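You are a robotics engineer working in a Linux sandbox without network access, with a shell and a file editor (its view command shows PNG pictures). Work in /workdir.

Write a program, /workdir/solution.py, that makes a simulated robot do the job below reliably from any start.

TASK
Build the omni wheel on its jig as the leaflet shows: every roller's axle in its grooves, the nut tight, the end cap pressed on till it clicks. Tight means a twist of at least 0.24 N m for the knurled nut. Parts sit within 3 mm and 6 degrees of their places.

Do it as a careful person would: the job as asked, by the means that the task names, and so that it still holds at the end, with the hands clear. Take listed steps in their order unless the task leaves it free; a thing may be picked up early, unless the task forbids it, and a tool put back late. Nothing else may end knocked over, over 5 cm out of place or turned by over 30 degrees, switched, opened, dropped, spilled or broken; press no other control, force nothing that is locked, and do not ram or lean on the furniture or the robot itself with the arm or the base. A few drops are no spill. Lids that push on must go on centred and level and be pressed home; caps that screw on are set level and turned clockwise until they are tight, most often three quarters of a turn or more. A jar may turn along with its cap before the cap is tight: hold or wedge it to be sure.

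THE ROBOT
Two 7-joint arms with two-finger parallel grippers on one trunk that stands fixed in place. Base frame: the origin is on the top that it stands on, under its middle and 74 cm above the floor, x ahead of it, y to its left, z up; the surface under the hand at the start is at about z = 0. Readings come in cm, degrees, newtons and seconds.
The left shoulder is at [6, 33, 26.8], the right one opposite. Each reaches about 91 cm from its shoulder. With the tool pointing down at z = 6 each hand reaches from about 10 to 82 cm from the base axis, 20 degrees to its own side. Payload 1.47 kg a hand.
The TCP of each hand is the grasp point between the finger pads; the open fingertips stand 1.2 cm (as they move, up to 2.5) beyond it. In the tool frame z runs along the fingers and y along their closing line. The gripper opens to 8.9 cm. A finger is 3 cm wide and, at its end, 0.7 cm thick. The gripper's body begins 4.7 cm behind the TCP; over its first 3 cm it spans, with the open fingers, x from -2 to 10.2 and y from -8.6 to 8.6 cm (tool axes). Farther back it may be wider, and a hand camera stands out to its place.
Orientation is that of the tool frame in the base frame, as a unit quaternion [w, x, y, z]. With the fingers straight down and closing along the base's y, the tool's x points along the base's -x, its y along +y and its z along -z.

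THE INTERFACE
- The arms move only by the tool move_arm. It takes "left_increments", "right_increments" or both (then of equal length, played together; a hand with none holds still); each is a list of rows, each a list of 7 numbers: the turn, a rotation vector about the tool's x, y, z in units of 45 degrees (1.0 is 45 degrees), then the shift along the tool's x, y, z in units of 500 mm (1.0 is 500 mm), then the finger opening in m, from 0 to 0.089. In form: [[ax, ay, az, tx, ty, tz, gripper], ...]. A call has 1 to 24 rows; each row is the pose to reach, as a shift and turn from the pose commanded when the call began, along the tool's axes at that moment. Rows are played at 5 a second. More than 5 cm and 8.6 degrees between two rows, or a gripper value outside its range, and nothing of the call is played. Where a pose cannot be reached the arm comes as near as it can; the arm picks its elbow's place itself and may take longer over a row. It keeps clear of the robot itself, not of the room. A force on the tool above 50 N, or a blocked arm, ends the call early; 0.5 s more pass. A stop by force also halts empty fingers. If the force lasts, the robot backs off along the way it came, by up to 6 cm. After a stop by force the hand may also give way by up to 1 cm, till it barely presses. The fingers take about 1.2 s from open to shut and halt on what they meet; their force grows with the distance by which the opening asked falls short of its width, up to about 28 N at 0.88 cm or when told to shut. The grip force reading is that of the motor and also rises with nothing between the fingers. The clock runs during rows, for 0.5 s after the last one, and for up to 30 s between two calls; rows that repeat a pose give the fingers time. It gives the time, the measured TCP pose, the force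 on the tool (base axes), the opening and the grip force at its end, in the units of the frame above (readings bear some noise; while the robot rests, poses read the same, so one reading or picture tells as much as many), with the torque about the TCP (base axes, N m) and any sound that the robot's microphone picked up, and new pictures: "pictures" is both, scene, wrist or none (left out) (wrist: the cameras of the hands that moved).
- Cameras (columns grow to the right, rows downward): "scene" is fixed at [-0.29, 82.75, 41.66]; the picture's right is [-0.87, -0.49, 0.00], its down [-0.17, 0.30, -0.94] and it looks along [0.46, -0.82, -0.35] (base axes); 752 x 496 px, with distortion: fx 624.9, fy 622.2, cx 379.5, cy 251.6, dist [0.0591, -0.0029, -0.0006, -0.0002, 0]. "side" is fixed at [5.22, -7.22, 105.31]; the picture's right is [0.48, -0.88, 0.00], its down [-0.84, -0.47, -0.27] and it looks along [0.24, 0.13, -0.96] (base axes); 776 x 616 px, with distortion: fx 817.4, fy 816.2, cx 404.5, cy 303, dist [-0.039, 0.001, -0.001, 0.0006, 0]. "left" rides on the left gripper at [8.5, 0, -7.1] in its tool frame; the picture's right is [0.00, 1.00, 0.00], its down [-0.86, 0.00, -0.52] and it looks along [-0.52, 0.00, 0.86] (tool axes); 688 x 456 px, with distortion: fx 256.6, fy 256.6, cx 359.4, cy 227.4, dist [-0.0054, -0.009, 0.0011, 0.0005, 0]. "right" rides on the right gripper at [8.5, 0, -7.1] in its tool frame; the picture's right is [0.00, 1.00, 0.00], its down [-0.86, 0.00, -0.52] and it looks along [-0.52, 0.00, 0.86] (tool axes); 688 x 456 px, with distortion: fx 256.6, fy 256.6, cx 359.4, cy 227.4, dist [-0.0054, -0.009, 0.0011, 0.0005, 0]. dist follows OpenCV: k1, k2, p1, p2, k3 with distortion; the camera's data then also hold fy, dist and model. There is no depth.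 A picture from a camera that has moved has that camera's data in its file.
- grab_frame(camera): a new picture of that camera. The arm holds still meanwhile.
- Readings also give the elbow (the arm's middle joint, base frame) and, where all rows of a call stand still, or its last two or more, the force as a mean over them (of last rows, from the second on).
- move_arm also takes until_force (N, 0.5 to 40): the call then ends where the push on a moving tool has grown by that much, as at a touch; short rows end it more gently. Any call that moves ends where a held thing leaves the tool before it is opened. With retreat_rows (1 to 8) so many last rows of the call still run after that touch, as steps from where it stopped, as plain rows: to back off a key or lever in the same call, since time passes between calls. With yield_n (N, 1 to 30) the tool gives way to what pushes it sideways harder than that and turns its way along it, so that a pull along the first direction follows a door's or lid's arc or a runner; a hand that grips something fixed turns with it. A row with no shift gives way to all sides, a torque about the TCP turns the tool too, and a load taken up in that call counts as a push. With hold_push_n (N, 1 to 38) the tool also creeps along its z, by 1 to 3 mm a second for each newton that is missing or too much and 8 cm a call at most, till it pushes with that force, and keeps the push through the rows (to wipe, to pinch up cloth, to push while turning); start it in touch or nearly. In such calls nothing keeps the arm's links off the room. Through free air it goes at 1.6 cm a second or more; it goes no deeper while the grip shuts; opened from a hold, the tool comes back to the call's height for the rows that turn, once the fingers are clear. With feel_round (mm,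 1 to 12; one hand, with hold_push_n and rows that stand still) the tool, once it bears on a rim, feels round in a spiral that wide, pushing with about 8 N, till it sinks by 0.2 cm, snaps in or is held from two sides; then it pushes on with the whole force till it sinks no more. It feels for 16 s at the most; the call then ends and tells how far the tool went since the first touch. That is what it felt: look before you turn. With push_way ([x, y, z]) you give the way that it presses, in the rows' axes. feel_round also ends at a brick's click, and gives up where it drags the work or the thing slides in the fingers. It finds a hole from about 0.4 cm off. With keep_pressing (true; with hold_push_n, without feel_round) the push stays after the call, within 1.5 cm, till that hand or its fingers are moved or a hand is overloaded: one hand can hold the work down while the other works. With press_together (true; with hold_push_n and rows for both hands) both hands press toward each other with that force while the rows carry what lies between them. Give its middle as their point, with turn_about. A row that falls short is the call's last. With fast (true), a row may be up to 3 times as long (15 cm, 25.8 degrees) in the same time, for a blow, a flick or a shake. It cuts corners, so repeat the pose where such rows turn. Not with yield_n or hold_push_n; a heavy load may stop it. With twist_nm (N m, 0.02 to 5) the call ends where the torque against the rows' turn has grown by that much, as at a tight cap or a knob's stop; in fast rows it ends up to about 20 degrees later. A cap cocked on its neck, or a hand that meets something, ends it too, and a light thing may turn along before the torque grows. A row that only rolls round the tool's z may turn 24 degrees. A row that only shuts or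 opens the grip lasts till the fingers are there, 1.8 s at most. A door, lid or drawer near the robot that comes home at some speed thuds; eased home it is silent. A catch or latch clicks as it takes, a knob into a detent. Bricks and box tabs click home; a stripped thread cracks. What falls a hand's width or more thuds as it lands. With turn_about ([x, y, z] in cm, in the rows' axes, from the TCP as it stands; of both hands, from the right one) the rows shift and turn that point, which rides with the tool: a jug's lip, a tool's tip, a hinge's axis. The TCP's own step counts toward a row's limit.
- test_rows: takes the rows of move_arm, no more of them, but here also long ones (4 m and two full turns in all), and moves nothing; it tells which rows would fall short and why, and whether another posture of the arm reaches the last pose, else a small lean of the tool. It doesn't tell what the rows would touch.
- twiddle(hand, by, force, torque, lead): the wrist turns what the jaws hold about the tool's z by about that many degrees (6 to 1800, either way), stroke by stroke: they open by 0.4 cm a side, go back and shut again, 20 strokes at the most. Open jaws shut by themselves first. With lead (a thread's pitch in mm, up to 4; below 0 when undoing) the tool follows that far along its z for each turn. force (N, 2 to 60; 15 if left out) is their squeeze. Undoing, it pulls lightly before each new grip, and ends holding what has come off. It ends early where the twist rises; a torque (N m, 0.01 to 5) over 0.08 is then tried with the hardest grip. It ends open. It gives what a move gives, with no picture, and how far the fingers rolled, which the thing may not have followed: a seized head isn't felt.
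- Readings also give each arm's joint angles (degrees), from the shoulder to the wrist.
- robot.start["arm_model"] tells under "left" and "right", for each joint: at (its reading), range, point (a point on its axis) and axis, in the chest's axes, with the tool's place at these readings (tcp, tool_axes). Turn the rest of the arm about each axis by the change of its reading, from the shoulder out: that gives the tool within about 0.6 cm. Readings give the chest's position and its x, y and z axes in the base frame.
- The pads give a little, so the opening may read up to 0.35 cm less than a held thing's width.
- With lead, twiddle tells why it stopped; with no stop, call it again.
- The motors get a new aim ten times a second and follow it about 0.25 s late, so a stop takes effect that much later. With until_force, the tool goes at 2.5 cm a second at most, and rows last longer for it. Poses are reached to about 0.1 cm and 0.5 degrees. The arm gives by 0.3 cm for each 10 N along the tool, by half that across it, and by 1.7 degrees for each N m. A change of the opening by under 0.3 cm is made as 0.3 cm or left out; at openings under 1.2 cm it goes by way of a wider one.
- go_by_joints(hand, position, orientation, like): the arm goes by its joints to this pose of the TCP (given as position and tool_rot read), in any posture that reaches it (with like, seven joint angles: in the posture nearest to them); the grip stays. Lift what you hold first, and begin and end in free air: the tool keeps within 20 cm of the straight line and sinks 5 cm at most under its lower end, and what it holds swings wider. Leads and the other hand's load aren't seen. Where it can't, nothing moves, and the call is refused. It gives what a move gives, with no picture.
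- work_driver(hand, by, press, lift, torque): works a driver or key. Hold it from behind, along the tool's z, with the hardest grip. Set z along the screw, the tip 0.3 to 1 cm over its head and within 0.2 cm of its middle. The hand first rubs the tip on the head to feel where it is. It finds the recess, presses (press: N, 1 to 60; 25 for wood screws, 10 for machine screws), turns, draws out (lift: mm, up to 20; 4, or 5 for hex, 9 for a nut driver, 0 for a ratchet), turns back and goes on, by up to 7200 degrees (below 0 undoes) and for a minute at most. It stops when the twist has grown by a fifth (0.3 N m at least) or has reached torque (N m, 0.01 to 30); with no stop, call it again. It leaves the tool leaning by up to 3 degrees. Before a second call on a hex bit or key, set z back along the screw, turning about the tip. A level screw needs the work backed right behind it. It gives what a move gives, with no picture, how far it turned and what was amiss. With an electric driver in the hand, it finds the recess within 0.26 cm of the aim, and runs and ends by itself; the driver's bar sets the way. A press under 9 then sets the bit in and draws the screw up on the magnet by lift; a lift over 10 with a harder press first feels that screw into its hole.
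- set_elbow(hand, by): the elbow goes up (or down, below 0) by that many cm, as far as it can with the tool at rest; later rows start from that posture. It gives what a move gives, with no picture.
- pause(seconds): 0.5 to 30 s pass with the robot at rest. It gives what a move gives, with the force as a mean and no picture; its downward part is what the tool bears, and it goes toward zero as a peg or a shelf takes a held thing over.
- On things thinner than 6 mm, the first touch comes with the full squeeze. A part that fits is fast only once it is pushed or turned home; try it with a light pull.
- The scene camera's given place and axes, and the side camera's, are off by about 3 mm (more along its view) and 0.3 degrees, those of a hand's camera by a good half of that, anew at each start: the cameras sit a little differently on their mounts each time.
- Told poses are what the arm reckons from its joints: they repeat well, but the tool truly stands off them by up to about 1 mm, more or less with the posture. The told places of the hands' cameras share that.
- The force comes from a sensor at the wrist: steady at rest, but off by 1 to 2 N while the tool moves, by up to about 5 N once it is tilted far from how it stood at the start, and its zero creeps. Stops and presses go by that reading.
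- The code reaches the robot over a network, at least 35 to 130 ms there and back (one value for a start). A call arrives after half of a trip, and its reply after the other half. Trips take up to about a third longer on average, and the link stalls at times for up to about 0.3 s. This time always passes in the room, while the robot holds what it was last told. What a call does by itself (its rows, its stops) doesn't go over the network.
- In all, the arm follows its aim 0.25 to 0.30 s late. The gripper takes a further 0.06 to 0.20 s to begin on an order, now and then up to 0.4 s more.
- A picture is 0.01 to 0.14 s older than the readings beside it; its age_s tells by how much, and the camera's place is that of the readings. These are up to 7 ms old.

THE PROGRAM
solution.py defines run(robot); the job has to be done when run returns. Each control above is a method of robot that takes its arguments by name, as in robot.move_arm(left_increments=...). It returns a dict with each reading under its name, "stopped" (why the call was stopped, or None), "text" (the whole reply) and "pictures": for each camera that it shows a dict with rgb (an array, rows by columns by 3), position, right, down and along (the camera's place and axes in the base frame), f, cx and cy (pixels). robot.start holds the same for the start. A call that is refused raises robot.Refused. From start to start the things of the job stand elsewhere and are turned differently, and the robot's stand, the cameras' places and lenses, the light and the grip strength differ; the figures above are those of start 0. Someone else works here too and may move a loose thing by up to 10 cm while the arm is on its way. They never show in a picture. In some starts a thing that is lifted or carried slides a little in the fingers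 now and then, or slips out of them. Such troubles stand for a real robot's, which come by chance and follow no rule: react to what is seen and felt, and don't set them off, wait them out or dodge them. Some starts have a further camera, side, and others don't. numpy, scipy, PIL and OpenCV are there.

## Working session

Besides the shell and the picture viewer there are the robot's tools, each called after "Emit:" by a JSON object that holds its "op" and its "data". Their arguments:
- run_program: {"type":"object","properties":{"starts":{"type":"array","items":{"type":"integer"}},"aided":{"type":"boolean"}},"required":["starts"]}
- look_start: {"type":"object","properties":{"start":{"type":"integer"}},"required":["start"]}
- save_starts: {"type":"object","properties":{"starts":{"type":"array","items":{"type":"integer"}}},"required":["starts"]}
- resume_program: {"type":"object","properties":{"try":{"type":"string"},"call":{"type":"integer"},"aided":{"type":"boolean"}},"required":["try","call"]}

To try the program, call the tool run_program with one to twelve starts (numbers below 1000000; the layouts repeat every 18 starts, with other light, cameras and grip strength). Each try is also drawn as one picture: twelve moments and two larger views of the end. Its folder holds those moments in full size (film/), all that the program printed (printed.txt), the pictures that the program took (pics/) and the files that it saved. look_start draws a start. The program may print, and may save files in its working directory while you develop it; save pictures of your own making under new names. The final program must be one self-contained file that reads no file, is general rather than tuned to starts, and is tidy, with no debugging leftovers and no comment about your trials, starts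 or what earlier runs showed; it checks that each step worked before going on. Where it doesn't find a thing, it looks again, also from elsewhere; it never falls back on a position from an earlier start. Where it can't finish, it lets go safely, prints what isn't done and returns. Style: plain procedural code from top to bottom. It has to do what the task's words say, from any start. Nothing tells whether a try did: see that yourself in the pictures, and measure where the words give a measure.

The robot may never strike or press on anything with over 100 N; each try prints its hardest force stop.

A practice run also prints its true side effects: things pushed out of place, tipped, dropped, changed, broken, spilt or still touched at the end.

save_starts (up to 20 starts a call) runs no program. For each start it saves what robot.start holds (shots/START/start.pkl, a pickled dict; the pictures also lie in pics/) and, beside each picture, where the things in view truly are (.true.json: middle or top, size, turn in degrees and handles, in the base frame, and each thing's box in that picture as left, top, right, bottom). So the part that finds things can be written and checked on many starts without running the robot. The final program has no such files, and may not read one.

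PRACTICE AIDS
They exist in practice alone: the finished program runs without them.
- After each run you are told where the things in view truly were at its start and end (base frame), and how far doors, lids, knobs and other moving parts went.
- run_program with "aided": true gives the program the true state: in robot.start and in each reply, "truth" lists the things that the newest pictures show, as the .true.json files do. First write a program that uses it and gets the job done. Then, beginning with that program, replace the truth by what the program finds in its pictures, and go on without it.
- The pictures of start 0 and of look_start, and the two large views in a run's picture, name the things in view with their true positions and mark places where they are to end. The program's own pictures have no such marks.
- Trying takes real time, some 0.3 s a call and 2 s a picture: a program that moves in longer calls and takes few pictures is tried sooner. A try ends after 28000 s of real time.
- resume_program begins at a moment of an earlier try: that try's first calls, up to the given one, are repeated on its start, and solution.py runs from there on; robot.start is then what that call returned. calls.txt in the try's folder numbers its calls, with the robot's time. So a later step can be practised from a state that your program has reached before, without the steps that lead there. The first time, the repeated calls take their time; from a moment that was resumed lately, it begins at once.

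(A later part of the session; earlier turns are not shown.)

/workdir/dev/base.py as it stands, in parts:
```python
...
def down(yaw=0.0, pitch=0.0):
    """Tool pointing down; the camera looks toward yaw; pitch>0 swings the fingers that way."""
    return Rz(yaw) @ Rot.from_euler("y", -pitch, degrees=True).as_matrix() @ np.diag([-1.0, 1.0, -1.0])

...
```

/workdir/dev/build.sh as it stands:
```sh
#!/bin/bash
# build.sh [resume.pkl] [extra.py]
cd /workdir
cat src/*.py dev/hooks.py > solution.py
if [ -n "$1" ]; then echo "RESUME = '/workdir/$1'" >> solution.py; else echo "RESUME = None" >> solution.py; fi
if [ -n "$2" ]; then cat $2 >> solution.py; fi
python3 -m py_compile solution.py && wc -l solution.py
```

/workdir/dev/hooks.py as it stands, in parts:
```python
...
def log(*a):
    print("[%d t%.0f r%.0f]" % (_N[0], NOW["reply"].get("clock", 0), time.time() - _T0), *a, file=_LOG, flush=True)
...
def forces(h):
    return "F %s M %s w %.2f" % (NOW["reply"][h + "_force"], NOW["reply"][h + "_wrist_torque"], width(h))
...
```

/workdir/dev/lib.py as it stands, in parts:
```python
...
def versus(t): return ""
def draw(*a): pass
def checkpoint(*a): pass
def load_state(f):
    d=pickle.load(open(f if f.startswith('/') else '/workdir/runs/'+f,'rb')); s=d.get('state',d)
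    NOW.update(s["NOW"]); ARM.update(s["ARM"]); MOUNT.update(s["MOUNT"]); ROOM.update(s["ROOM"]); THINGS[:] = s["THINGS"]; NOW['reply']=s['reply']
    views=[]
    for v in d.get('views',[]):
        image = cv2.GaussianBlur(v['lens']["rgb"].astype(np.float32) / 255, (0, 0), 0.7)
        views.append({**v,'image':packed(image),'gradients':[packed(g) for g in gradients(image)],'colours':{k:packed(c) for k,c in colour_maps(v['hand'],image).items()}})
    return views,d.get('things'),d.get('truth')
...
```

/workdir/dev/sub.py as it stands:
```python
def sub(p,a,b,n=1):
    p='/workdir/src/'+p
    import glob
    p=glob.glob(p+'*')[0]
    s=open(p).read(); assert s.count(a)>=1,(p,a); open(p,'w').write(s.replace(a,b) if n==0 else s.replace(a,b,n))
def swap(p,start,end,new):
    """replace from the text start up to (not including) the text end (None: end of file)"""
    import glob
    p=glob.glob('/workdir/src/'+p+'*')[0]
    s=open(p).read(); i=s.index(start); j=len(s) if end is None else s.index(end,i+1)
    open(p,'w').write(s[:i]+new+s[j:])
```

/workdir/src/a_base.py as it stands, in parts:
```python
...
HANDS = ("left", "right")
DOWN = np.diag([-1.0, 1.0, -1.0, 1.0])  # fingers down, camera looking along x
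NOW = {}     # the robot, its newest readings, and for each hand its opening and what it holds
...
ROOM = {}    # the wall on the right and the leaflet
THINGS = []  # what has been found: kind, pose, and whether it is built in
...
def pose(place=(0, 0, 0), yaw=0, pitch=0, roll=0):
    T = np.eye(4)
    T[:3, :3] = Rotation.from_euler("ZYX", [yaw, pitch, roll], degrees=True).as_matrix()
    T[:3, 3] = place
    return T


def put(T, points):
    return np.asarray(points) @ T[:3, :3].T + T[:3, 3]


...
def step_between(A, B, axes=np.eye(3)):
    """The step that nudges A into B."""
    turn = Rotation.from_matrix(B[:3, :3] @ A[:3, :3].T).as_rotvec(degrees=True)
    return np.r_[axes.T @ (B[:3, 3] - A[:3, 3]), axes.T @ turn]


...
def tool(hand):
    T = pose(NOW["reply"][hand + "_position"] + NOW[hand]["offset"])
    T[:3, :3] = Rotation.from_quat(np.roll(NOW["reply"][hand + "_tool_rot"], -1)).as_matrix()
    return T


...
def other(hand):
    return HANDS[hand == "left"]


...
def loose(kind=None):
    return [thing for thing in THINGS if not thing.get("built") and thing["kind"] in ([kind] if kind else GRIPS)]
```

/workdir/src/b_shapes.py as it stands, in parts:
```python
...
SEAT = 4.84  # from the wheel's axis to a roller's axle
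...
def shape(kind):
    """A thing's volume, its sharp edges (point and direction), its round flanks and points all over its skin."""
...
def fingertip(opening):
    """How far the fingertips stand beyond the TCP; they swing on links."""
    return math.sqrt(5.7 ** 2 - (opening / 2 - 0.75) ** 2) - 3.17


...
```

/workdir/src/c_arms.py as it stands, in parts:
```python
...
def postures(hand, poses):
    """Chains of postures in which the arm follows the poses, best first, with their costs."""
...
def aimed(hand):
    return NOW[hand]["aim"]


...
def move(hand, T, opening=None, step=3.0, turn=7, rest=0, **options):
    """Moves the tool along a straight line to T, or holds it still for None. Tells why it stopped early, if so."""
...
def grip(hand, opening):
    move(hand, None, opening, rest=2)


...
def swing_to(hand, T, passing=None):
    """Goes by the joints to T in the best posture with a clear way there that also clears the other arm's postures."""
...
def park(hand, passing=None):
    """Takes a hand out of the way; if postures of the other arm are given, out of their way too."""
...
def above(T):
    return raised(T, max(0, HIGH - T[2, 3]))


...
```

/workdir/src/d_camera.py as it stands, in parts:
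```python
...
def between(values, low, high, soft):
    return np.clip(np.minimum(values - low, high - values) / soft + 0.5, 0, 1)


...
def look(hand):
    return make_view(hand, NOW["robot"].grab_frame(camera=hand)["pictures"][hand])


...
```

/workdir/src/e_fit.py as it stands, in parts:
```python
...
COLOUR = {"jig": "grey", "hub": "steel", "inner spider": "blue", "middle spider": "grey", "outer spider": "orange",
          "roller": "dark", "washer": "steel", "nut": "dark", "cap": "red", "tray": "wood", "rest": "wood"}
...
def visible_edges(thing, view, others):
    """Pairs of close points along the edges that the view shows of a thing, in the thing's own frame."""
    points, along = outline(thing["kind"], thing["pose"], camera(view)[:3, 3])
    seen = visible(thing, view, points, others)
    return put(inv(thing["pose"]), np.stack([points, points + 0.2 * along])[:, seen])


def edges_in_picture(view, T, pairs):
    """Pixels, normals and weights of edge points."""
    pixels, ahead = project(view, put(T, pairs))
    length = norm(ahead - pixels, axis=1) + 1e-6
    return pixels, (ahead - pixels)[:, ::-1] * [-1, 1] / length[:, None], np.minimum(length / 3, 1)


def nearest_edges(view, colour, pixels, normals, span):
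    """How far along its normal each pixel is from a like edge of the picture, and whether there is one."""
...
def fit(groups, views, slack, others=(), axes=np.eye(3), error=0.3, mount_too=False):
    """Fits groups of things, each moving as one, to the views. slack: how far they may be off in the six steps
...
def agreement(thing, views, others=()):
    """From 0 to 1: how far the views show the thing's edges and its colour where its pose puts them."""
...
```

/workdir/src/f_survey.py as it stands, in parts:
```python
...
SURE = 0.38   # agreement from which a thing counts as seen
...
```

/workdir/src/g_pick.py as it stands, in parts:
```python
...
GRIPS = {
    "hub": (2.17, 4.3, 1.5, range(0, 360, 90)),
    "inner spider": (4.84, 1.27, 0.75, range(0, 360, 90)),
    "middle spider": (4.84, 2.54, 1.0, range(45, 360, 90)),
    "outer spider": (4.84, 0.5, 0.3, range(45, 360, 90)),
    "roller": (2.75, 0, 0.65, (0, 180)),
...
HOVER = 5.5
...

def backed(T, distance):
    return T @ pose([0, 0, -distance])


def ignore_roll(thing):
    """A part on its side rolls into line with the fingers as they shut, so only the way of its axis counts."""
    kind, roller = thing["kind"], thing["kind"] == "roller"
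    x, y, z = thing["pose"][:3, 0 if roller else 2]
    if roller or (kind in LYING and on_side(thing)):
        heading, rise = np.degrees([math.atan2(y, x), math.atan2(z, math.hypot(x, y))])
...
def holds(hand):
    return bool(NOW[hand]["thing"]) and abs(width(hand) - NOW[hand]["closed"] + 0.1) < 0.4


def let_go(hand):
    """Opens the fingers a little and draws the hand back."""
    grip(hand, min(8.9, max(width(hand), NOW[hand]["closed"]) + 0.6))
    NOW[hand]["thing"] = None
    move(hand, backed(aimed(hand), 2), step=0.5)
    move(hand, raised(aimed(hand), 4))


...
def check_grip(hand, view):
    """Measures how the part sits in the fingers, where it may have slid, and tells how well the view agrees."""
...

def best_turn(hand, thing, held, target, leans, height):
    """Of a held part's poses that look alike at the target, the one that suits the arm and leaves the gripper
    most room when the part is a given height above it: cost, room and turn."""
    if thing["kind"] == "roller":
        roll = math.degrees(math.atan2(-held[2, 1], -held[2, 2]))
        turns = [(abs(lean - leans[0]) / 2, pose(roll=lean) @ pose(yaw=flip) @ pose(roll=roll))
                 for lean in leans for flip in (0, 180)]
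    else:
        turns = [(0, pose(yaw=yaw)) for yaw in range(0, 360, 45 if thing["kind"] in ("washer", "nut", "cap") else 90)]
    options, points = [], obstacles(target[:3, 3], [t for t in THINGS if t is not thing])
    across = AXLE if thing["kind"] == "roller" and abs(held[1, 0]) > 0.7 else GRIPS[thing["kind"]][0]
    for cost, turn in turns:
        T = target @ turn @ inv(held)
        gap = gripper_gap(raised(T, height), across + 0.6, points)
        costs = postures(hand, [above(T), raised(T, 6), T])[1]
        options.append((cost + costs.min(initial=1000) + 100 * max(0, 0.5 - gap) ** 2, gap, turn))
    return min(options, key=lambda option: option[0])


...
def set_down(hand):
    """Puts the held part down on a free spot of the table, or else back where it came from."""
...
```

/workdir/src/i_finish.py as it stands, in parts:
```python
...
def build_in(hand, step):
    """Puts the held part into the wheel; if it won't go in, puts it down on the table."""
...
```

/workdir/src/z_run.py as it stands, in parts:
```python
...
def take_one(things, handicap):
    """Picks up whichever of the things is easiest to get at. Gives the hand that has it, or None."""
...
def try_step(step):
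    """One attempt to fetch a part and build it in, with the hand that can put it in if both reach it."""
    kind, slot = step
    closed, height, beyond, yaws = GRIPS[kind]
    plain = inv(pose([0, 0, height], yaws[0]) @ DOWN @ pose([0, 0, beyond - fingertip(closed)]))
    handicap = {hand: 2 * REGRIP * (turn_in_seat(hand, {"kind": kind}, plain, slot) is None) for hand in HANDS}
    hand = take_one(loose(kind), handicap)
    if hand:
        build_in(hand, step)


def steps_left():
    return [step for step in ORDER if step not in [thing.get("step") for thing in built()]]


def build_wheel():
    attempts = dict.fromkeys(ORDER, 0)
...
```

View /workdir/pics/a.png

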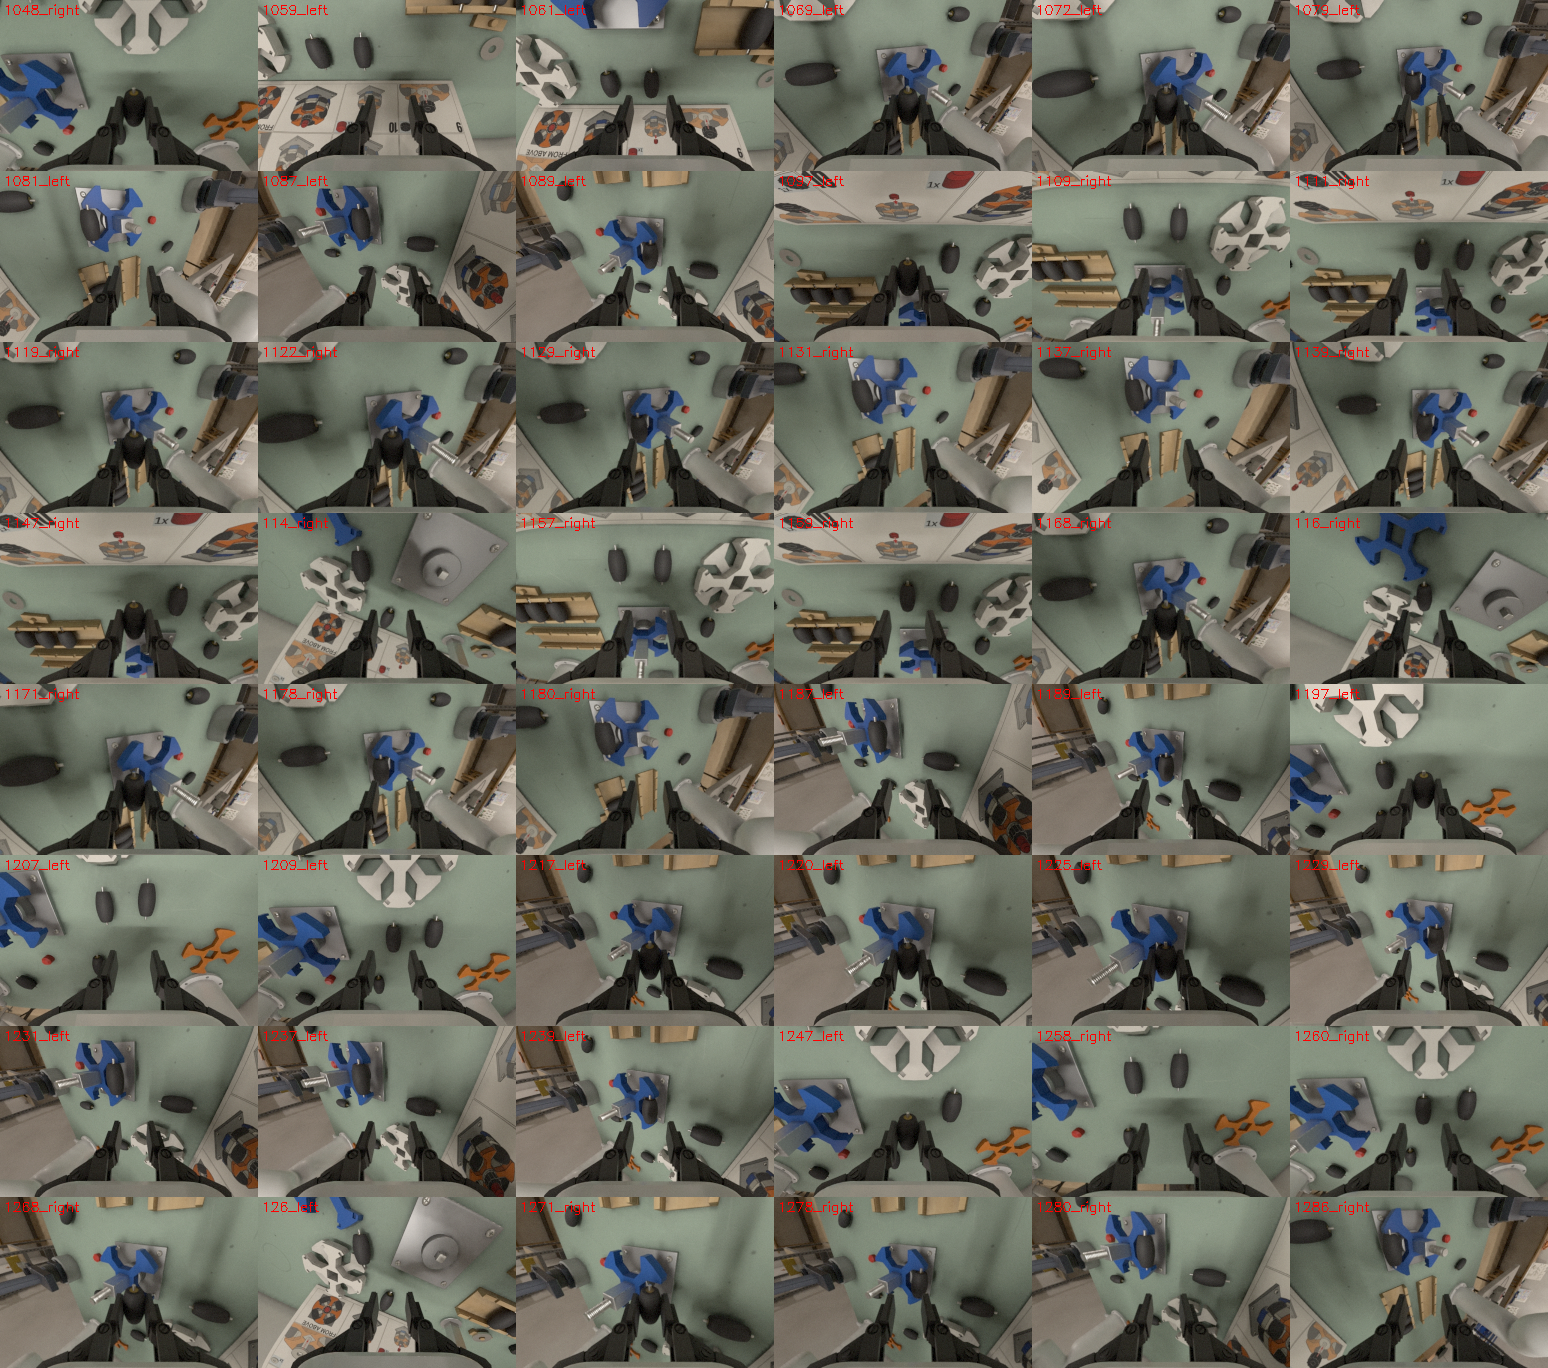

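```bash
cd /workdir && python3 - <<'EOF'
import cv2,glob,numpy as np
ims=[]
for n in ['237_right','239_right','245_right','267_right','273_right','275_right']:
    im=cv2.imread(f'/workdir/runs/046_start310/pics/{n}.png'); im=(255*(im/255.)**.7).astype(np.uint8); cv2.putText(im,n,(3,18),0,.6,(0,0,255),2); ims.append(im)
cv2.imwrite('/workdir/pics/a.png',np.vstack([np.hstack(ims[k:k+2]) for k in range(0,6,2)]))
EOF
```

```text
(no output)
```

View /workdir/pics/a.png

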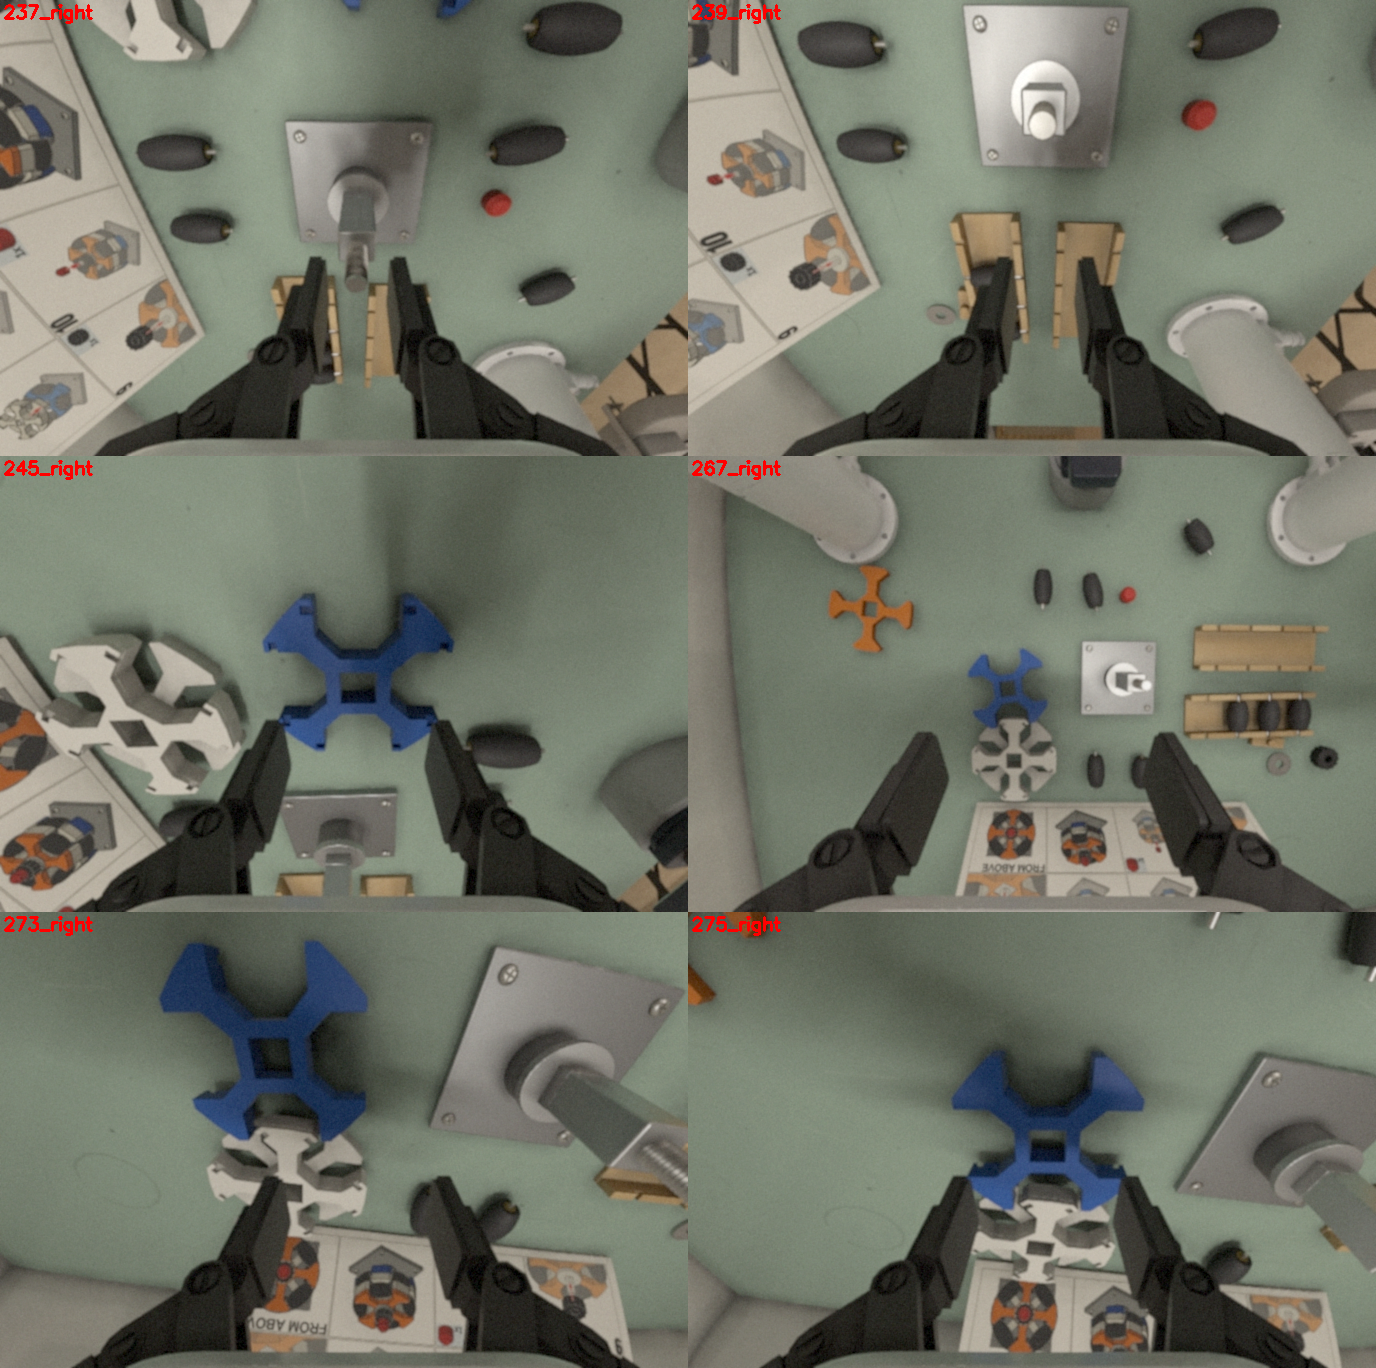

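```bash
cd /workdir && cat runs/046_start310/pics/273_right.json; echo; grep -h "spider" runs/04[2345]_*/log.txt runs/03[78]_*/log.txt 2>/dev/null | grep -i "FORCED\|LOST" | head -60; python3 - <<'EOF'
import pickle,glob,collections
c=collections.Counter()
import numpy as np
for f in sorted(glob.glob('/workdir/runs/0[34]*/d*_pick.pkl')):
    try: d=pickle.load(open(f,'rb'))
    except Exception as e: continue
    t=d['things'][0]
    if 'spider' not in t['kind']: continue
    us=[u for u in d['truth'] or [] if u['name']==t['kind']]
    c[t['kind']]+=1
    if us and (us[0].get('tilt') or 0)>3: print(f[14:],t['kind'],{k:v for k,v in us[0].items() if k in('centre','yaw','tilt','size')})
print(c)
EOF
```

```text
{"position": [24.62, -6.18, 16.74], "right": [-0.1422, 0.9893, -0.0324], "down": [0.79, 0.1332, 0.5985], "along": [0.5964, 0.0595, -0.8005], "f": 256.6, "cx": 359.4, "cy": 227.4, "fy": 256.6, "dist": [-0.0054, -0.009, 0.0011, 0.0005, 0], "model": "radial", "age_s": 0.051}
[70 t184 r241] NOTE forced drag outer spider (32.11 -28.77 0.00 y72.9 t0.0)
[82 t213 r259] LOST outer spider (34.11 -28.77 0.00 y72.9 t0.0)
[70 t182 r230] NOTE forced drag outer spider (24.72 -33.18 0.00 y63.0 t0.0)
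[82 t213 r249] LOST outer spider (26.72 -33.18 0.00 y63.0 t0.0)
[70 t185 r230] NOTE forced drag outer spider (34.13 -35.40 -0.00 y85.2 t0.0)
[82 t213 r248] LOST outer spider (36.13 -35.40 -0.00 y85.2 t0.0)
[70 t188 r235] NOTE forced drag outer spider (32.63 -45.58 -0.00 y79.6 t0.0)
[82 t223 r255] LOST outer spider (34.63 -45.58 -0.00 y79.6 t0.0)
[127 t258 r478] NOTE FORCED DROP inner spider [24.31 -4.71 20.05]
[129 t261 r480] LOST inner spider (27.63 2.56 20.01 y-101.8 t179.7)
[357 t675 r934] NOTE FORCED DROP middle spider [36.01 -3.27 19.98]
[359 t678 r937] LOST middle spider (31.07 2.93 20.01 y-153.3 t179.7)
[473 t830 r870] LOST outer spider (27.78 -28.28 20.23 y-94.2 t151.9)
[199 t472 r518] LOST middle spider (34.45 -14.29 0.00 y-0.9 t0.0)
[286 t627 r680] NOTE FORCED DROP inner spider [ 20.24 -11.23  20.02]
[288 t630 r683] LOST inner spider (22.68 -3.64 20.00 y14.3 t179.8)
[326 t710 r770] NOTE FORCED DROP inner spider [22.86 -3.55 19.97]
[328 t713 r772] LOST inner spider (24.95 4.10 19.98 y179.9 t179.9)
[135 t267 r311] NOTE FORCED DROP inner spider [27.3   2.31 19.99]
[137 t270 r312] LOST inner spider (31.01 9.38 19.92 y126.4 t179.8)
[484 t856 r928] NOTE FORCED DROP outer spider [ 32.84 -10.25  19.95]
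[486 t859 r931] LOST outer spider (30.98 -2.59 19.99 y-155.8 t179.8)
033_start61/d163_pick.pkl inner spider {'centre': [19.5, -4.1, 1.2], 'size': [10.8, 10.8, 1.7], 'yaw': -77.0, 'tilt': 176}
033_start61/d175_pick.pkl inner spider {'centre': [19.5, -4.1, 1.2], 'size': [10.8, 10.8, 1.7], 'yaw': -77.0, 'tilt': 176}
033_start61/d187_pick.pkl inner spider {'centre': [19.5, -4.1, 1.2], 'size': [10.8, 10.8, 1.7], 'yaw': -77.0, 'tilt': 176}
033_start61/d199_pick.pkl inner spider {'centre': [19.5, -4.1, 1.2], 'size': [10.8, 10.8, 1.7], 'yaw': -77.0, 'tilt': 176}
033_start61/d211_pick.pkl inner spider {'centre': [19.5, -4.1, 1.2], 'size': [10.8, 10.8, 1.7], 'yaw': -77.0, 'tilt': 176}
033_start61/d223_pick.pkl inner spider {'centre': [19.5, -4.1, 1.2], 'size': [10.8, 10.8, 1.7], 'yaw': -77.0, 'tilt': 176}
033_start61/d235_pick.pkl inner spider {'centre': [19.5, -4.1, 1.2], 'size': [10.8, 10.8, 1.7], 'yaw': -77.0, 'tilt': 176}
033_start61/d247_pick.pkl inner spider {'centre': [19.5, -4.1, 1.2], 'size': [10.8, 10.8, 1.7], 'yaw': -77.0, 'tilt': 176}
033_start61/d259_pick.pkl inner spider {'centre': [19.5, -4.1, 1.2], 'size': [10.8, 10.8, 1.7], 'yaw': -77.0, 'tilt': 176}
033_start61/d271_pick.pkl inner spider {'centre': [19.5, -4.1, 1.2], 'size': [10.8, 10.8, 1.7], 'yaw': -77.0, 'tilt': 176}
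033_start61/d283_pick.pkl inner spider {'centre': [19.5, -4.1, 1.2], 'size': [10.8, 10.8, 1.7], 'yaw': -77.0, 'tilt': 176}
033_start61/d295_pick.pkl inner spider {'centre': [19.5, -4.1, 1.2], 'size': [10.8, 10.8, 1.7], 'yaw': -77.0, 'tilt': 176}
033_start61/d307_pick.pkl inner spider {'centre': [19.5, -4.1, 1.2], 'size': [10.8, 10.8, 1.7], 'yaw': -77.0, 'tilt': 176}
033_start61/d319_pick.pkl inner spider {'centre': [19.5, -4.1, 1.2], 'size': [10.8, 10.8, 1.7], 'yaw': -77.0, 'tilt': 176}
038_start141/d303_pick.pkl inner spider {'centre': [22.6, -10.5, 1.3], 'size': [10.8, 10.8, 1.7], 'yaw': -59.0, 'tilt': 4}
038_start143/d148_pick.pkl inner spider {'centre': [23.1, -8.9, 0.8], 'size': [10.8, 10.8, 1.7], 'yaw': 158.0, 'tilt': 180}
045_start239/d145_pick.pkl inner spider {'centre': [20.7, -3.4, 1.3], 'size': [10.8, 10.8, 1.7], 'yaw': 160.0, 'tilt': 5}
045_start239/d153_pick.pkl inner spider {'centre': [20.7, -3.4, 1.3], 'size': [10.8, 10.8, 1.7], 'yaw': 160.0, 'tilt': 5}
045_start239/d160_pick.pkl inner spider {'centre': [20.7, -3.4, 1.3], 'size': [10.8, 10.8, 1.7], 'yaw': 160.0, 'tilt': 5}
Counter({'inner spider': 101, 'outer spider': 86, 'middle spider': 78})
```

```bash
cd /workdir && cat > dev/t29.py <<'EOF'
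exec(open('/workdir/dev/lib.py').read())
fs=sorted(glob.glob('/workdir/runs/03[3-9]*/d*_pick.pkl')+glob.glob('/workdir/runs/04*/d*_pick.pkl'))[int(sys.argv[1])::2]
for f in fs:
    d=pickle.load(open(f,'rb')); t=d['things'][0]
    if t['kind'] not in('inner spider','middle spider'): continue
    views,things,truth=load_state(f); t=things[0]
    us=[u for u in truth or [] if u['name']==t['kind']]
    others=[x for x in THINGS if x is not t]
    h=shape(t['kind'])['high'][2]-0.1
    a=agreement(t,views,others)
    u={**t,'pose':t['pose']@pose([0,0,h],45*(t['kind']=='middle spider'),roll=180)}
    fit([[u]],views,[0.2,0.2,0.05,0.5,0.5,2],others)
    b=agreement(u,views,others)
    print(f[14:],t['kind'],len(views),'tilt',us and us[0].get('tilt'),'%.2f %.2f  d %.3f'%(a,b,b-a),flush=True)
EOF
(python3 dev/t29.py 0 > /tmp/o0 2>&1 & python3 dev/t29.py 1 > /tmp/o1 2>&1; wait); cat /tmp/o0 /tmp/o1 | sort -k11 -n -t' ' | awk '{print $NF, $0}' | sort -n | awk 'NR%12==0 || $1>-0.05' | cut -d' ' -f2-; wc -l /tmp/o0 /tmp/o1
```

```text
036_start105/d268_pick.pkl middle spider 1 tilt 0 0.83 0.51  d -0.314
038_start147/d291_pick.pkl middle spider 1 tilt 0 0.82 0.52  d -0.301
038_start141/d203_pick.pkl middle spider 1 tilt 0 0.83 0.54  d -0.289
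040_start216/d261_pick.pkl middle spider 1 tilt 0 0.78 0.50  d -0.283
040_start213/d288_pick.pkl middle spider 1 tilt 0 0.80 0.54  d -0.258
040_start214/d142_pick.pkl inner spider 1 tilt 0 0.87 0.83  d -0.046
040_start213/d136_pick.pkl inner spider 1 tilt 0 0.87 0.83  d -0.041
036_start106/d146_pick.pkl inner spider 1 tilt 0 0.86 0.82  d -0.040
036_start111/d157_pick.pkl inner spider 1 tilt 0 0.86 0.82  d -0.040
045_start239/d145_pick.pkl inner spider 2 tilt 5 0.87 0.83  d -0.035
044_start235/d140_pick.pkl inner spider 1 tilt 0 0.86 0.83  d -0.030
040_start219/d131_pick.pkl inner spider 1 tilt 0 0.87 0.84  d -0.028
044_start233/d126_pick.pkl inner spider 1 tilt 0 0.86 0.83  d -0.026
045_start244/d110_pick.pkl inner spider 1 tilt 0 0.85 0.82  d -0.026
044_start232/d143_pick.pkl inner spider 1 tilt 0 0.88 0.85  d -0.025
045_start245/d083_pick.pkl inner spider 1 tilt 0 0.85 0.82  d -0.025
033_start64/d100_pick.pkl inner spider 1 tilt 0 0.85 0.82  d -0.024
040_start218/d167_pick.pkl inner spider 1 tilt 0 0.82 0.80  d -0.023
044_start231/d121_pick.pkl inner spider 1 tilt 0 0.85 0.83  d -0.023
033_start61/d143_pick.pkl inner spider 1 tilt 0 0.86 0.84  d -0.022
040_start218/d186_pick.pkl inner spider 1 tilt 0 0.82 0.79  d -0.021
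036_start104/d126_pick.pkl inner spider 1 tilt 0 0.87 0.85  d -0.019
036_start109/d127_pick.pkl inner spider 1 tilt 0 0.83 0.82  d -0.019
040_start223/d142_pick.pkl inner spider 1 tilt 0 0.82 0.80  d -0.019
036_start108/d120_pick.pkl inner spider 1 tilt 0 0.85 0.83  d -0.018
044_start225/d128_pick.pkl inner spider 1 tilt 0 0.85 0.83  d -0.018
045_start236/d149_pick.pkl inner spider 1 tilt 0 0.83 0.81  d -0.018
045_start241/d149_pick.pkl inner spider 1 tilt 0 0.84 0.82  d -0.018
033_start60/d118_pick.pkl inner spider 1 tilt 0 0.86 0.84  d -0.017
040_start220/d173_pick.pkl inner spider 1 tilt 0 0.81 0.79  d -0.017
036_start101/d089_pick.pkl inner spider 1 tilt 0 0.83 0.81  d -0.016
036_start105/d121_pick.pkl inner spider 1 tilt 0 0.82 0.81  d -0.016
036_start107/d126_pick.pkl inner spider 1 tilt 0 0.85 0.84  d -0.016
045_start237/d125_pick.pkl inner spider 1 tilt 0 0.82 0.80  d -0.016
036_start110/d141_pick.pkl inner spider 1 tilt 0 0.84 0.83  d -0.015
036_start103/d104_pick.pkl inner spider 1 tilt 0 0.86 0.84  d -0.014
037_start120/d174_pick.pkl inner spider 1 tilt 0 0.80 0.78  d -0.014
037_start128/d135_pick.pkl inner spider 1 tilt 0 0.84 0.83  d -0.014
036_start102/d189_pick.pkl inner spider 1 tilt 0 0.80 0.79  d -0.013
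038_start141/d303_pick.pkl inner spider 2 tilt 4 0.83 0.82  d -0.013
045_start242/d083_pick.pkl inner spider 1 tilt 0 0.81 0.80  d -0.013
033_start62/d142_pick.pkl inner spider 1 tilt 0 0.83 0.82  d -0.012
045_start239/d177_pick.pkl inner spider 1 tilt 0 0.84 0.82  d -0.012
038_start141/d280_pick.pkl inner spider 1 tilt 0 0.84 0.83  d -0.011
044_start224/d080_pick.pkl inner spider 1 tilt 0 0.84 0.83  d -0.011
036_start100/d102_pick.pkl inner spider 1 tilt 0 0.85 0.84  d -0.010
038_start141/d320_pick.pkl inner spider 1 tilt 0 0.82 0.81  d -0.010
038_start143/d129_pick.pkl inner spider 1 tilt 0 0.86 0.85  d -0.009
045_start240/d119_pick.pkl inner spider 1 tilt 0 0.84 0.83  d -0.009
037_start122/d136_pick.pkl inner spider 1 tilt 0 0.82 0.81  d -0.008
040_start218/d137_pick.pkl inner spider 1 tilt 0 0.82 0.81  d -0.008
037_start133/d145_pick.pkl inner spider 1 tilt 0 0.82 0.81  d -0.007
040_start216/d120_pick.pkl inner spider 1 tilt 0 0.82 0.81  d -0.007
044_start229/d123_pick.pkl inner spider 1 tilt 0 0.84 0.83  d -0.007
038_start140/d137_pick.pkl inner spider 1 tilt 0 0.86 0.86  d -0.005
038_start142/d143_pick.pkl inner spider 1 tilt 0 0.85 0.85  d -0.005
038_start141/d355_pick.pkl inner spider 1 tilt 0 0.80 0.80  d -0.004
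044_start229/d106_pick.pkl inner spider 1 tilt 0 0.81 0.81  d -0.004
044_start230/d123_pick.pkl inner spider 1 tilt 0 0.83 0.82  d -0.004
036_start102/d174_pick.pkl inner spider 1 tilt 0 0.78 0.78  d -0.003
044_start227/d089_pick.pkl inner spider 1 tilt 0 0.84 0.83  d -0.003
044_start228/d154_pick.pkl inner spider 1 tilt 0 0.82 0.82  d -0.003
036_start103/d252_pick.pkl middle spider 2 tilt 0 0.02 0.02  d -0.002
038_start147/d150_pick.pkl inner spider 1 tilt 0 0.85 0.85  d -0.002
040_start213/d131_pick.pkl inner spider 2 tilt 0 0.03 0.03  d -0.002
040_start221/d121_pick.pkl inner spider 1 tilt 0 0.83 0.83  d -0.002
044_start234/d121_pick.pkl inner spider 1 tilt 0 0.82 0.82  d -0.002
038_start145/d184_pick.pkl inner spider 1 tilt 0 0.82 0.82  d -0.000
045_start239/d121_pick.pkl inner spider 1 tilt 0 0.84 0.83  d -0.000
040_start222/d121_pick.pkl inner spider 1 tilt 0 0.81 0.81  d 0.001
038_start146/d155_pick.pkl inner spider 1 tilt 0 0.79 0.79  d 0.004
044_start226/d101_pick.pkl inner spider 1 tilt 0 0.85 0.85  d 0.004
045_start238/d152_pick.pkl inner spider 1 tilt 0 0.84 0.85  d 0.004
040_start212/d123_pick.pkl inner spider 1 tilt 0 0.83 0.84  d 0.006
033_start66/d143_pick.pkl inner spider 1 tilt 0 0.84 0.85  d 0.008
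040_start218/d153_pick.pkl inner spider 2 tilt 0 0.02 0.03  d 0.008
037_start120/d159_pick.pkl inner spider 1 tilt 0 0.80 0.81  d 0.012
044_start228/d170_pick.pkl inner spider 1 tilt 0 0.79 0.80  d 0.012
045_start239/d160_pick.pkl inner spider 1 tilt 5 0.80 0.81  d 0.012
045_start239/d153_pick.pkl inner spider 1 tilt 5 0.80 0.81  d 0.013
045_start243/d133_pick.pkl inner spider 1 tilt 0 0.79 0.81  d 0.019
040_start217/d146_pick.pkl inner spider 1 tilt 0 0.78 0.80  d 0.021
033_start65/d085_pick.pkl inner spider 1 tilt 0 0.77 0.80  d 0.034
038_start143/d148_pick.pkl inner spider 1 tilt 180 0.74 0.86  d 0.129
038_start141/d338_pick.pkl inner spider 1 tilt 3 0.58 0.81  d 0.232
038_start141/d199_pick.pkl middle spider 2 tilt 0 0.20 0.53  d 0.325
033_start61/d283_pick.pkl inner spider 1 tilt 176 0.34 0.83  d 0.490
033_start61/d307_pick.pkl inner spider 1 tilt 176 0.32 0.84  d 0.511
033_start61/d211_pick.pkl inner spider 1 tilt 176 0.32 0.83  d 0.512
033_start61/d235_pick.pkl inner spider 1 tilt 176 0.32 0.84  d 0.517
033_start61/d163_pick.pkl inner spider 1 tilt 176 0.32 0.84  d 0.518
033_start61/d187_pick.pkl inner spider 1 tilt 176 0.30 0.82  d 0.525
033_start61/d319_pick.pkl inner spider 1 tilt 176 0.32 0.84  d 0.527
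033_start61/d175_pick.pkl inner spider 1 tilt 176 0.30 0.83  d 0.528
033_start61/d223_pick.pkl inner spider 1 tilt 176 0.31 0.84  d 0.529
033_start61/d295_pick.pkl inner spider 1 tilt 176 0.31 0.83  d 0.529
033_start61/d199_pick.pkl inner spider 1 tilt 176 0.32 0.85  d 0.538
033_start61/d271_pick.pkl inner spider 1 tilt 176 0.31 0.85  d 0.540
033_start61/d247_pick.pkl inner spider 1 tilt 176 0.31 0.85  d 0.546
033_start61/d259_pick.pkl inner spider 1 tilt 176 0.29 0.85  d 0.552
   72 /tmp/o0
   91 /tmp/o1
  163 total
```

```bash
cd /workdir && cat > dev/t30.py <<'EOF'
exec(open('/workdir/dev/lib.py').read())
def grooves(thing, views):
    kind=thing['kind']; S=np.zeros((2,2))
    for view in views:
        pairs = visible_edges(thing, view, THINGS)
        pairs = pairs[:, pairs[0,:,2] > shape(kind)["high"][2]-0.15]
        x, y = np.sort(abs(put(pose(yaw=GRIPS[kind][3][0]), pairs[0])[:, :2]), 1).T
        groove=(abs(x - 2.85) < 0.25) & (abs(y - 4.84) < 0.3)
        if not len(x): continue
        pixels, normals, weight = edges_in_picture(view, thing["pose"], pairs)
        miss, found = nearest_edges(view, COLOUR[kind], pixels, normals, 2)
        ok=found*between(miss,-1.1,1.1,0.6)
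        for k,m in enumerate((groove,~groove)): S[k]+=[weight[m]@ok[m],weight[m].sum()]
    return S[:,0]/(S[:,1]+1e-6), S[0,1]
fs=sorted(sum([glob.glob('/workdir/runs/%s/d*_%s.pkl'%(r,k)) for r in('03[3-9]*','04*') for k in ('pick','insert','aside')],[]))[int(sys.argv[1])::2]
for f in fs:
    d=pickle.load(open(f,'rb')); t=d['things'][0]
    if t['kind'] not in('inner spider','middle spider'): continue
    views,things,truth=load_state(f); t=things[0]
    us=[u for u in truth or [] if u['name']==t['kind']]
    g,n=grooves(t,views)
    print('%.2f %.2f n %.0f'%(*g,n),f[14:],t['kind'],len(views),'tilt',us and us[0].get('tilt'),flush=True)
EOF
(python3 dev/t30.py 0 > /tmp/o0 2>&1 & python3 dev/t30.py 1 > /tmp/o1 2>&1; wait); for k in pick insert aside; do echo $k; cat /tmp/o0 /tmp/o1 | grep _$k | sort -n | awk 'NR%25==0 || $1<0.5'; done; wc -l /tmp/o0 /tmp/o1
```

```text
pick
0.00 0.39 n 39 033_start61/d175_pick.pkl inner spider 1 tilt 176
0.00 0.90 n 39 038_start143/d148_pick.pkl inner spider 1 tilt 180
0.01 0.39 n 39 033_start61/d199_pick.pkl inner spider 1 tilt 176
0.02 0.05 n 87 036_start103/d252_pick.pkl middle spider 2 tilt 0
0.05 0.39 n 40 033_start61/d295_pick.pkl inner spider 1 tilt 176
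0.06 0.09 n 85 040_start213/d131_pick.pkl inner spider 2 tilt 0
0.06 0.37 n 39 033_start61/d259_pick.pkl inner spider 1 tilt 176
0.06 0.40 n 39 033_start61/d211_pick.pkl inner spider 1 tilt 176
0.08 0.38 n 40 033_start61/d235_pick.pkl inner spider 1 tilt 176
0.08 0.39 n 39 033_start61/d319_pick.pkl inner spider 1 tilt 176
0.08 0.42 n 39 033_start61/d307_pick.pkl inner spider 1 tilt 176
0.08 0.44 n 39 033_start61/d163_pick.pkl inner spider 1 tilt 176
0.09 0.28 n 85 038_start141/d199_pick.pkl middle spider 2 tilt 0
0.09 0.38 n 39 033_start61/d187_pick.pkl inner spider 1 tilt 176
0.09 0.39 n 39 033_start61/d247_pick.pkl inner spider 1 tilt 176
0.09 0.44 n 39 033_start61/d283_pick.pkl inner spider 1 tilt 176
0.10 0.06 n 87 040_start218/d153_pick.pkl inner spider 2 tilt 0
0.10 0.38 n 40 033_start61/d271_pick.pkl inner spider 1 tilt 176
0.10 0.40 n 39 033_start61/d223_pick.pkl inner spider 1 tilt 176
0.41 0.60 n 39 038_start141/d338_pick.pkl inner spider 1 tilt 3
0.78 0.88 n 39 038_start146/d155_pick.pkl inner spider 1 tilt 0
0.87 0.88 n 38 033_start65/d085_pick.pkl inner spider 1 tilt 0
0.89 0.91 n 40 033_start66/d143_pick.pkl inner spider 1 tilt 0
0.91 0.97 n 37 044_start225/d269_pick.pkl middle spider 1 tilt 0
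0.94 0.91 n 39 044_start230/d123_pick.pkl inner spider 1 tilt 0
0.96 0.94 n 40 045_start245/d083_pick.pkl inner spider 1 tilt 0
insert
0.02 0.80 n 35 038_start143/d159_insert.pkl inner spider 1 tilt 180
0.03 0.83 n 35 038_start143/d156_insert.pkl inner spider 1 tilt 180
0.83 0.80 n 35 040_start220/d184_insert.pkl inner spider 1 tilt 0
0.85 0.91 n 35 036_start104/d134_insert.pkl inner spider 1 tilt 0
0.88 0.79 n 33 033_start64/d111_insert.pkl inner spider 1 tilt 0
0.90 0.83 n 35 036_start107/d137_insert.pkl inner spider 1 tilt 0
0.92 0.93 n 35 044_start230/d272_insert.pkl middle spider 1 tilt 0
0.95 0.91 n 35 044_start235/d290_insert.pkl middle spider 1 tilt 0
0.98 0.67 n 33 045_start244/d708_insert.pkl middle spider 1 tilt 0
0.98 0.90 n 34 044_start233/d283_insert.pkl middle spider 1 tilt 0
1.00 0.91 n 32 038_start147/d299_insert.pkl middle spider 1 tilt 0
aside
  206 /tmp/o0
  211 /tmp/o1
  417 total
```

```bash
cd /workdir && cat > dev/t31.py <<'EOF'
exec(open('/workdir/dev/lib.py').read())
load_state('045_start237/d125_pick.pkl')
print(ROOM)
ROOM['leaflet']=pose([43,0,0])
for x,z in itertools.product((28,34,40),(32,40,48)):
    out=[]
    for hand in HANDS:
        s=1 if hand=='left' else -1
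        row=[]
        for roll in range(0,360,45):
            T=pose([x,0,z],0,0,90*s)@pose(yaw=roll)
            c=postures(hand,[backed(T,12),T])[1]
            row.append(c.min(initial=999))
        out.append(np.round(row).astype(int))
    print(x,z,*out)
print(pose([0,0,0],0,0,90)[:3,:3].round())
EOF
python3 dev/t31.py
```

```text
{'wall': np.float64(-53.8), 'leaflet': array([[ 1. ,  0. ,  0. , 48.8],
       [ 0. ,  1. ,  0. ,  5.6],
       [ 0. ,  0. ,  1. ,  0. ],
       [ 0. ,  0. ,  0. ,  1. ]])}
28 32 [21 20 21 19 24 23 23 21] [ 20  20  19  18  17 999  22  21]
28 40 [13 12 12 13 16 15 14 14] [12 12 11 10  9 14 13 12]
28 48 [ 9  8  8  7  8 12 11 10] [16 14 15 12 20 17 16 15]
34 32 [10 10 10 12 13 12 12 11] [ 11  10   9   8   7 999  12  11]
34 40 [10  9  8  8 11 12 11 11] [10  9  9  8  7 15 12 11]
34 48 [ 9  8  7  7  7 12 10 10] [10  9  8  8  8 12 11 11]
40 32 [10  9  9 10 13 12 11 11] [ 11  10   9   8   8 999  12  11]
40 40 [10  9  8  8  9 12 11 10] [10  9  9  8  7 19 12 11]
40 48 [ 9  8  8  7  7 12 10 10] [10  9  8  8  7 12 11 11]
[[ 1.  0.  0.]
 [ 0.  0. -1.]
 [ 0.  1.  0.]]
```

```bash
cd /workdir && cat > /tmp/e.py <<'EOF'
exec(open('dev/sub.py').read())
sub('g_', '''def backed(T, distance):
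    return T @ pose([0, 0, -distance])
''', '''def backed(T, distance):
    return T @ pose([0, 0, -distance])


def plain_grip(kind, yaw):
    """The tool's pose on a part for a grip straight from above."""
    closed, height, beyond, _ = GRIPS[kind]
    return pose([0, 0, height], yaw) @ DOWN @ pose([0, 0, beyond - fingertip(closed)])
''')
sub('g_', '''def best_turn(hand''', '''def lacks_grooves(hand):
    """Whether the held spider shows a smooth face where its grooves should be: it has fallen upside down."""
    thing, view = NOW[hand]["thing"], look(hand)
    kind, merit = thing["kind"], check_grip(hand, view)
    pairs = visible_edges(thing, view, [])
    x, y = np.sort(abs(put(pose(yaw=GRIPS[kind][3][0]), pairs[0])[:, :2]), 1).T
    rims = (abs(x - 2.85) < 0.25) & (abs(y - SEAT) < 0.3) & (pairs[0, :, 2] > shape(kind)["high"][2] - 0.15)
    draw("grooves", [thing], [view])  # dbg
    if merit < SURE or not rims.any():
        return False
    miss, found = nearest_edges(view, COLOUR[kind], *edges_in_picture(view, thing["pose"], pairs[:, rims])[:2], 2)
    log("  grooves %.2f of %d" % (np.mean(found & (abs(miss) < 1.1)), rims.sum()))  # dbg
    return np.mean(found & (abs(miss) < 1.1)) < 0.3


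def hand_over(giver):
    """Turns the held spider over: the other hand takes it from the far side. Tells whether that hand has it."""
    taker, thing = other(giver), NOW[giver]["thing"]
    closed, _, _, yaws = GRIPS[thing["kind"]]
    held = NOW[giver]["held"] @ pose([0, 0, shape(thing["kind"])["high"][2] - 0.1], yaws[0], roll=180)
    meeting = pose([34, 0, 42], roll=90 if giver == "left" else -90) @ pose(yaw=90)
    crosswise = [G for yaw in yaws for G in [plain_grip(thing["kind"], yaw)] if abs((held @ G)[1, 1]) < 0.8]
    grasp = min(crosswise, key=lambda G: postures(taker, [meeting @ held @ G])[1].min(initial=1000))
    T = meeting @ held @ grasp
    if not (park(taker) and swing_to(giver, backed(meeting, 14)) and swing_to(taker, backed(T, 14))):
        return False
    if not (move(giver, meeting) or move(taker, backed(T, HOVER), closed + 1.6)) and holds(giver):
        seen, view = {**thing, "pose": tool(giver) @ held}, look(taker)
        fit([[seen]], [view], [0.3, 0.3, 0.3, 2, 2, 2])
        log("  hand-over", step_between(tool(giver) @ held, seen["pose"]), "merit %.2f" % agreement(seen, [view]), versus(seen))  # dbg
        draw("over", [seen], [view])  # dbg
        T = seen["pose"] @ grasp
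        if agreement(seen, [view]) > SURE and not move(taker, backed(T, 2.5)):
            move(taker, T, step=0.3, until_force=5)
        log("  there", step_between(T, tool(taker)), forces(taker))  # dbg
        if norm((tool(taker) - T)[:3, 3]) < 0.3:
            grip(taker, closed - 1.1)
            log("  gripped", forces(taker), forces(giver))  # dbg
            NOW[taker].update(thing=thing, held=inv(grasp), closed=closed, origin=NOW[giver]["origin"])
            let_go(giver if holds(taker) else taker)
    for hand in HANDS:
        move(hand, backed(aimed(hand), 10))
    return bool(NOW[taker]["thing"])


def best_turn(hand''')
swap('z_', '''    closed, height, beyond, yaws = GRIPS[kind]
    plain =''', '''    handicap = {''', '''    plain = inv(plain_grip(kind, GRIPS[kind][3][0]))
''')
sub('z_', '''    hand = take_one(loose(kind), handicap)
    if hand:
        build_in(hand, step)
''', '''    hand = take_one(loose(kind), handicap)
    if hand and kind in ("inner spider", "middle spider") and lacks_grooves(hand):
        print(f"The {kind} is upside down; turning it over.")
        if hand_over(hand):
            build_in(other(hand), step)
        else:
            set_down(hand)
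    elif hand:
        build_in(hand, step)
''')
EOF
python3 /tmp/e.py && sed -n '/^def try_step/,/^def steps_left/p' src/z_run.py && cat > dev/x_flip.py <<'EOF'

_call2 = call
def call(name, **a):
    if time.time() - _T0 > 1500: raise SystemExit
    return _call2(name, **a)
_build_wheel = build_wheel
def build_wheel():
    for kind in ("inner spider", "middle spider"):
        for _ in range(4):
            hand = take_one(loose(kind), {})
            if hand: break
        log("lacks", lacks_grooves(hand))
        ok = hand_over(hand)
        log("handed", ok)
        if not ok: raise RuntimeError("no hand-over")
        set_down(other(hand))
        checkpoint("flipped")
    raise RuntimeError("done")
EOF
dev/build.sh "" dev/x_flip.py
```

```text
def try_step(step):
    """One attempt to fetch a part and build it in, with the hand that can put it in if both reach it."""
    kind, slot = step
    plain = inv(plain_grip(kind, GRIPS[kind][3][0]))
    handicap = {hand: 2 * REGRIP * (turn_in_seat(hand, {"kind": kind}, plain, slot) is None) for hand in HANDS}
    hand = take_one(loose(kind), handicap)
    if hand and kind in ("inner spider", "middle spider") and lacks_grooves(hand):
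        print(f"The {kind} is upside down; turning it over.")
        if hand_over(hand):
            build_in(other(hand), step)
        else:
            set_down(hand)
    elif hand:
        build_in(hand, step)


def steps_left():
2018 solution.py
```

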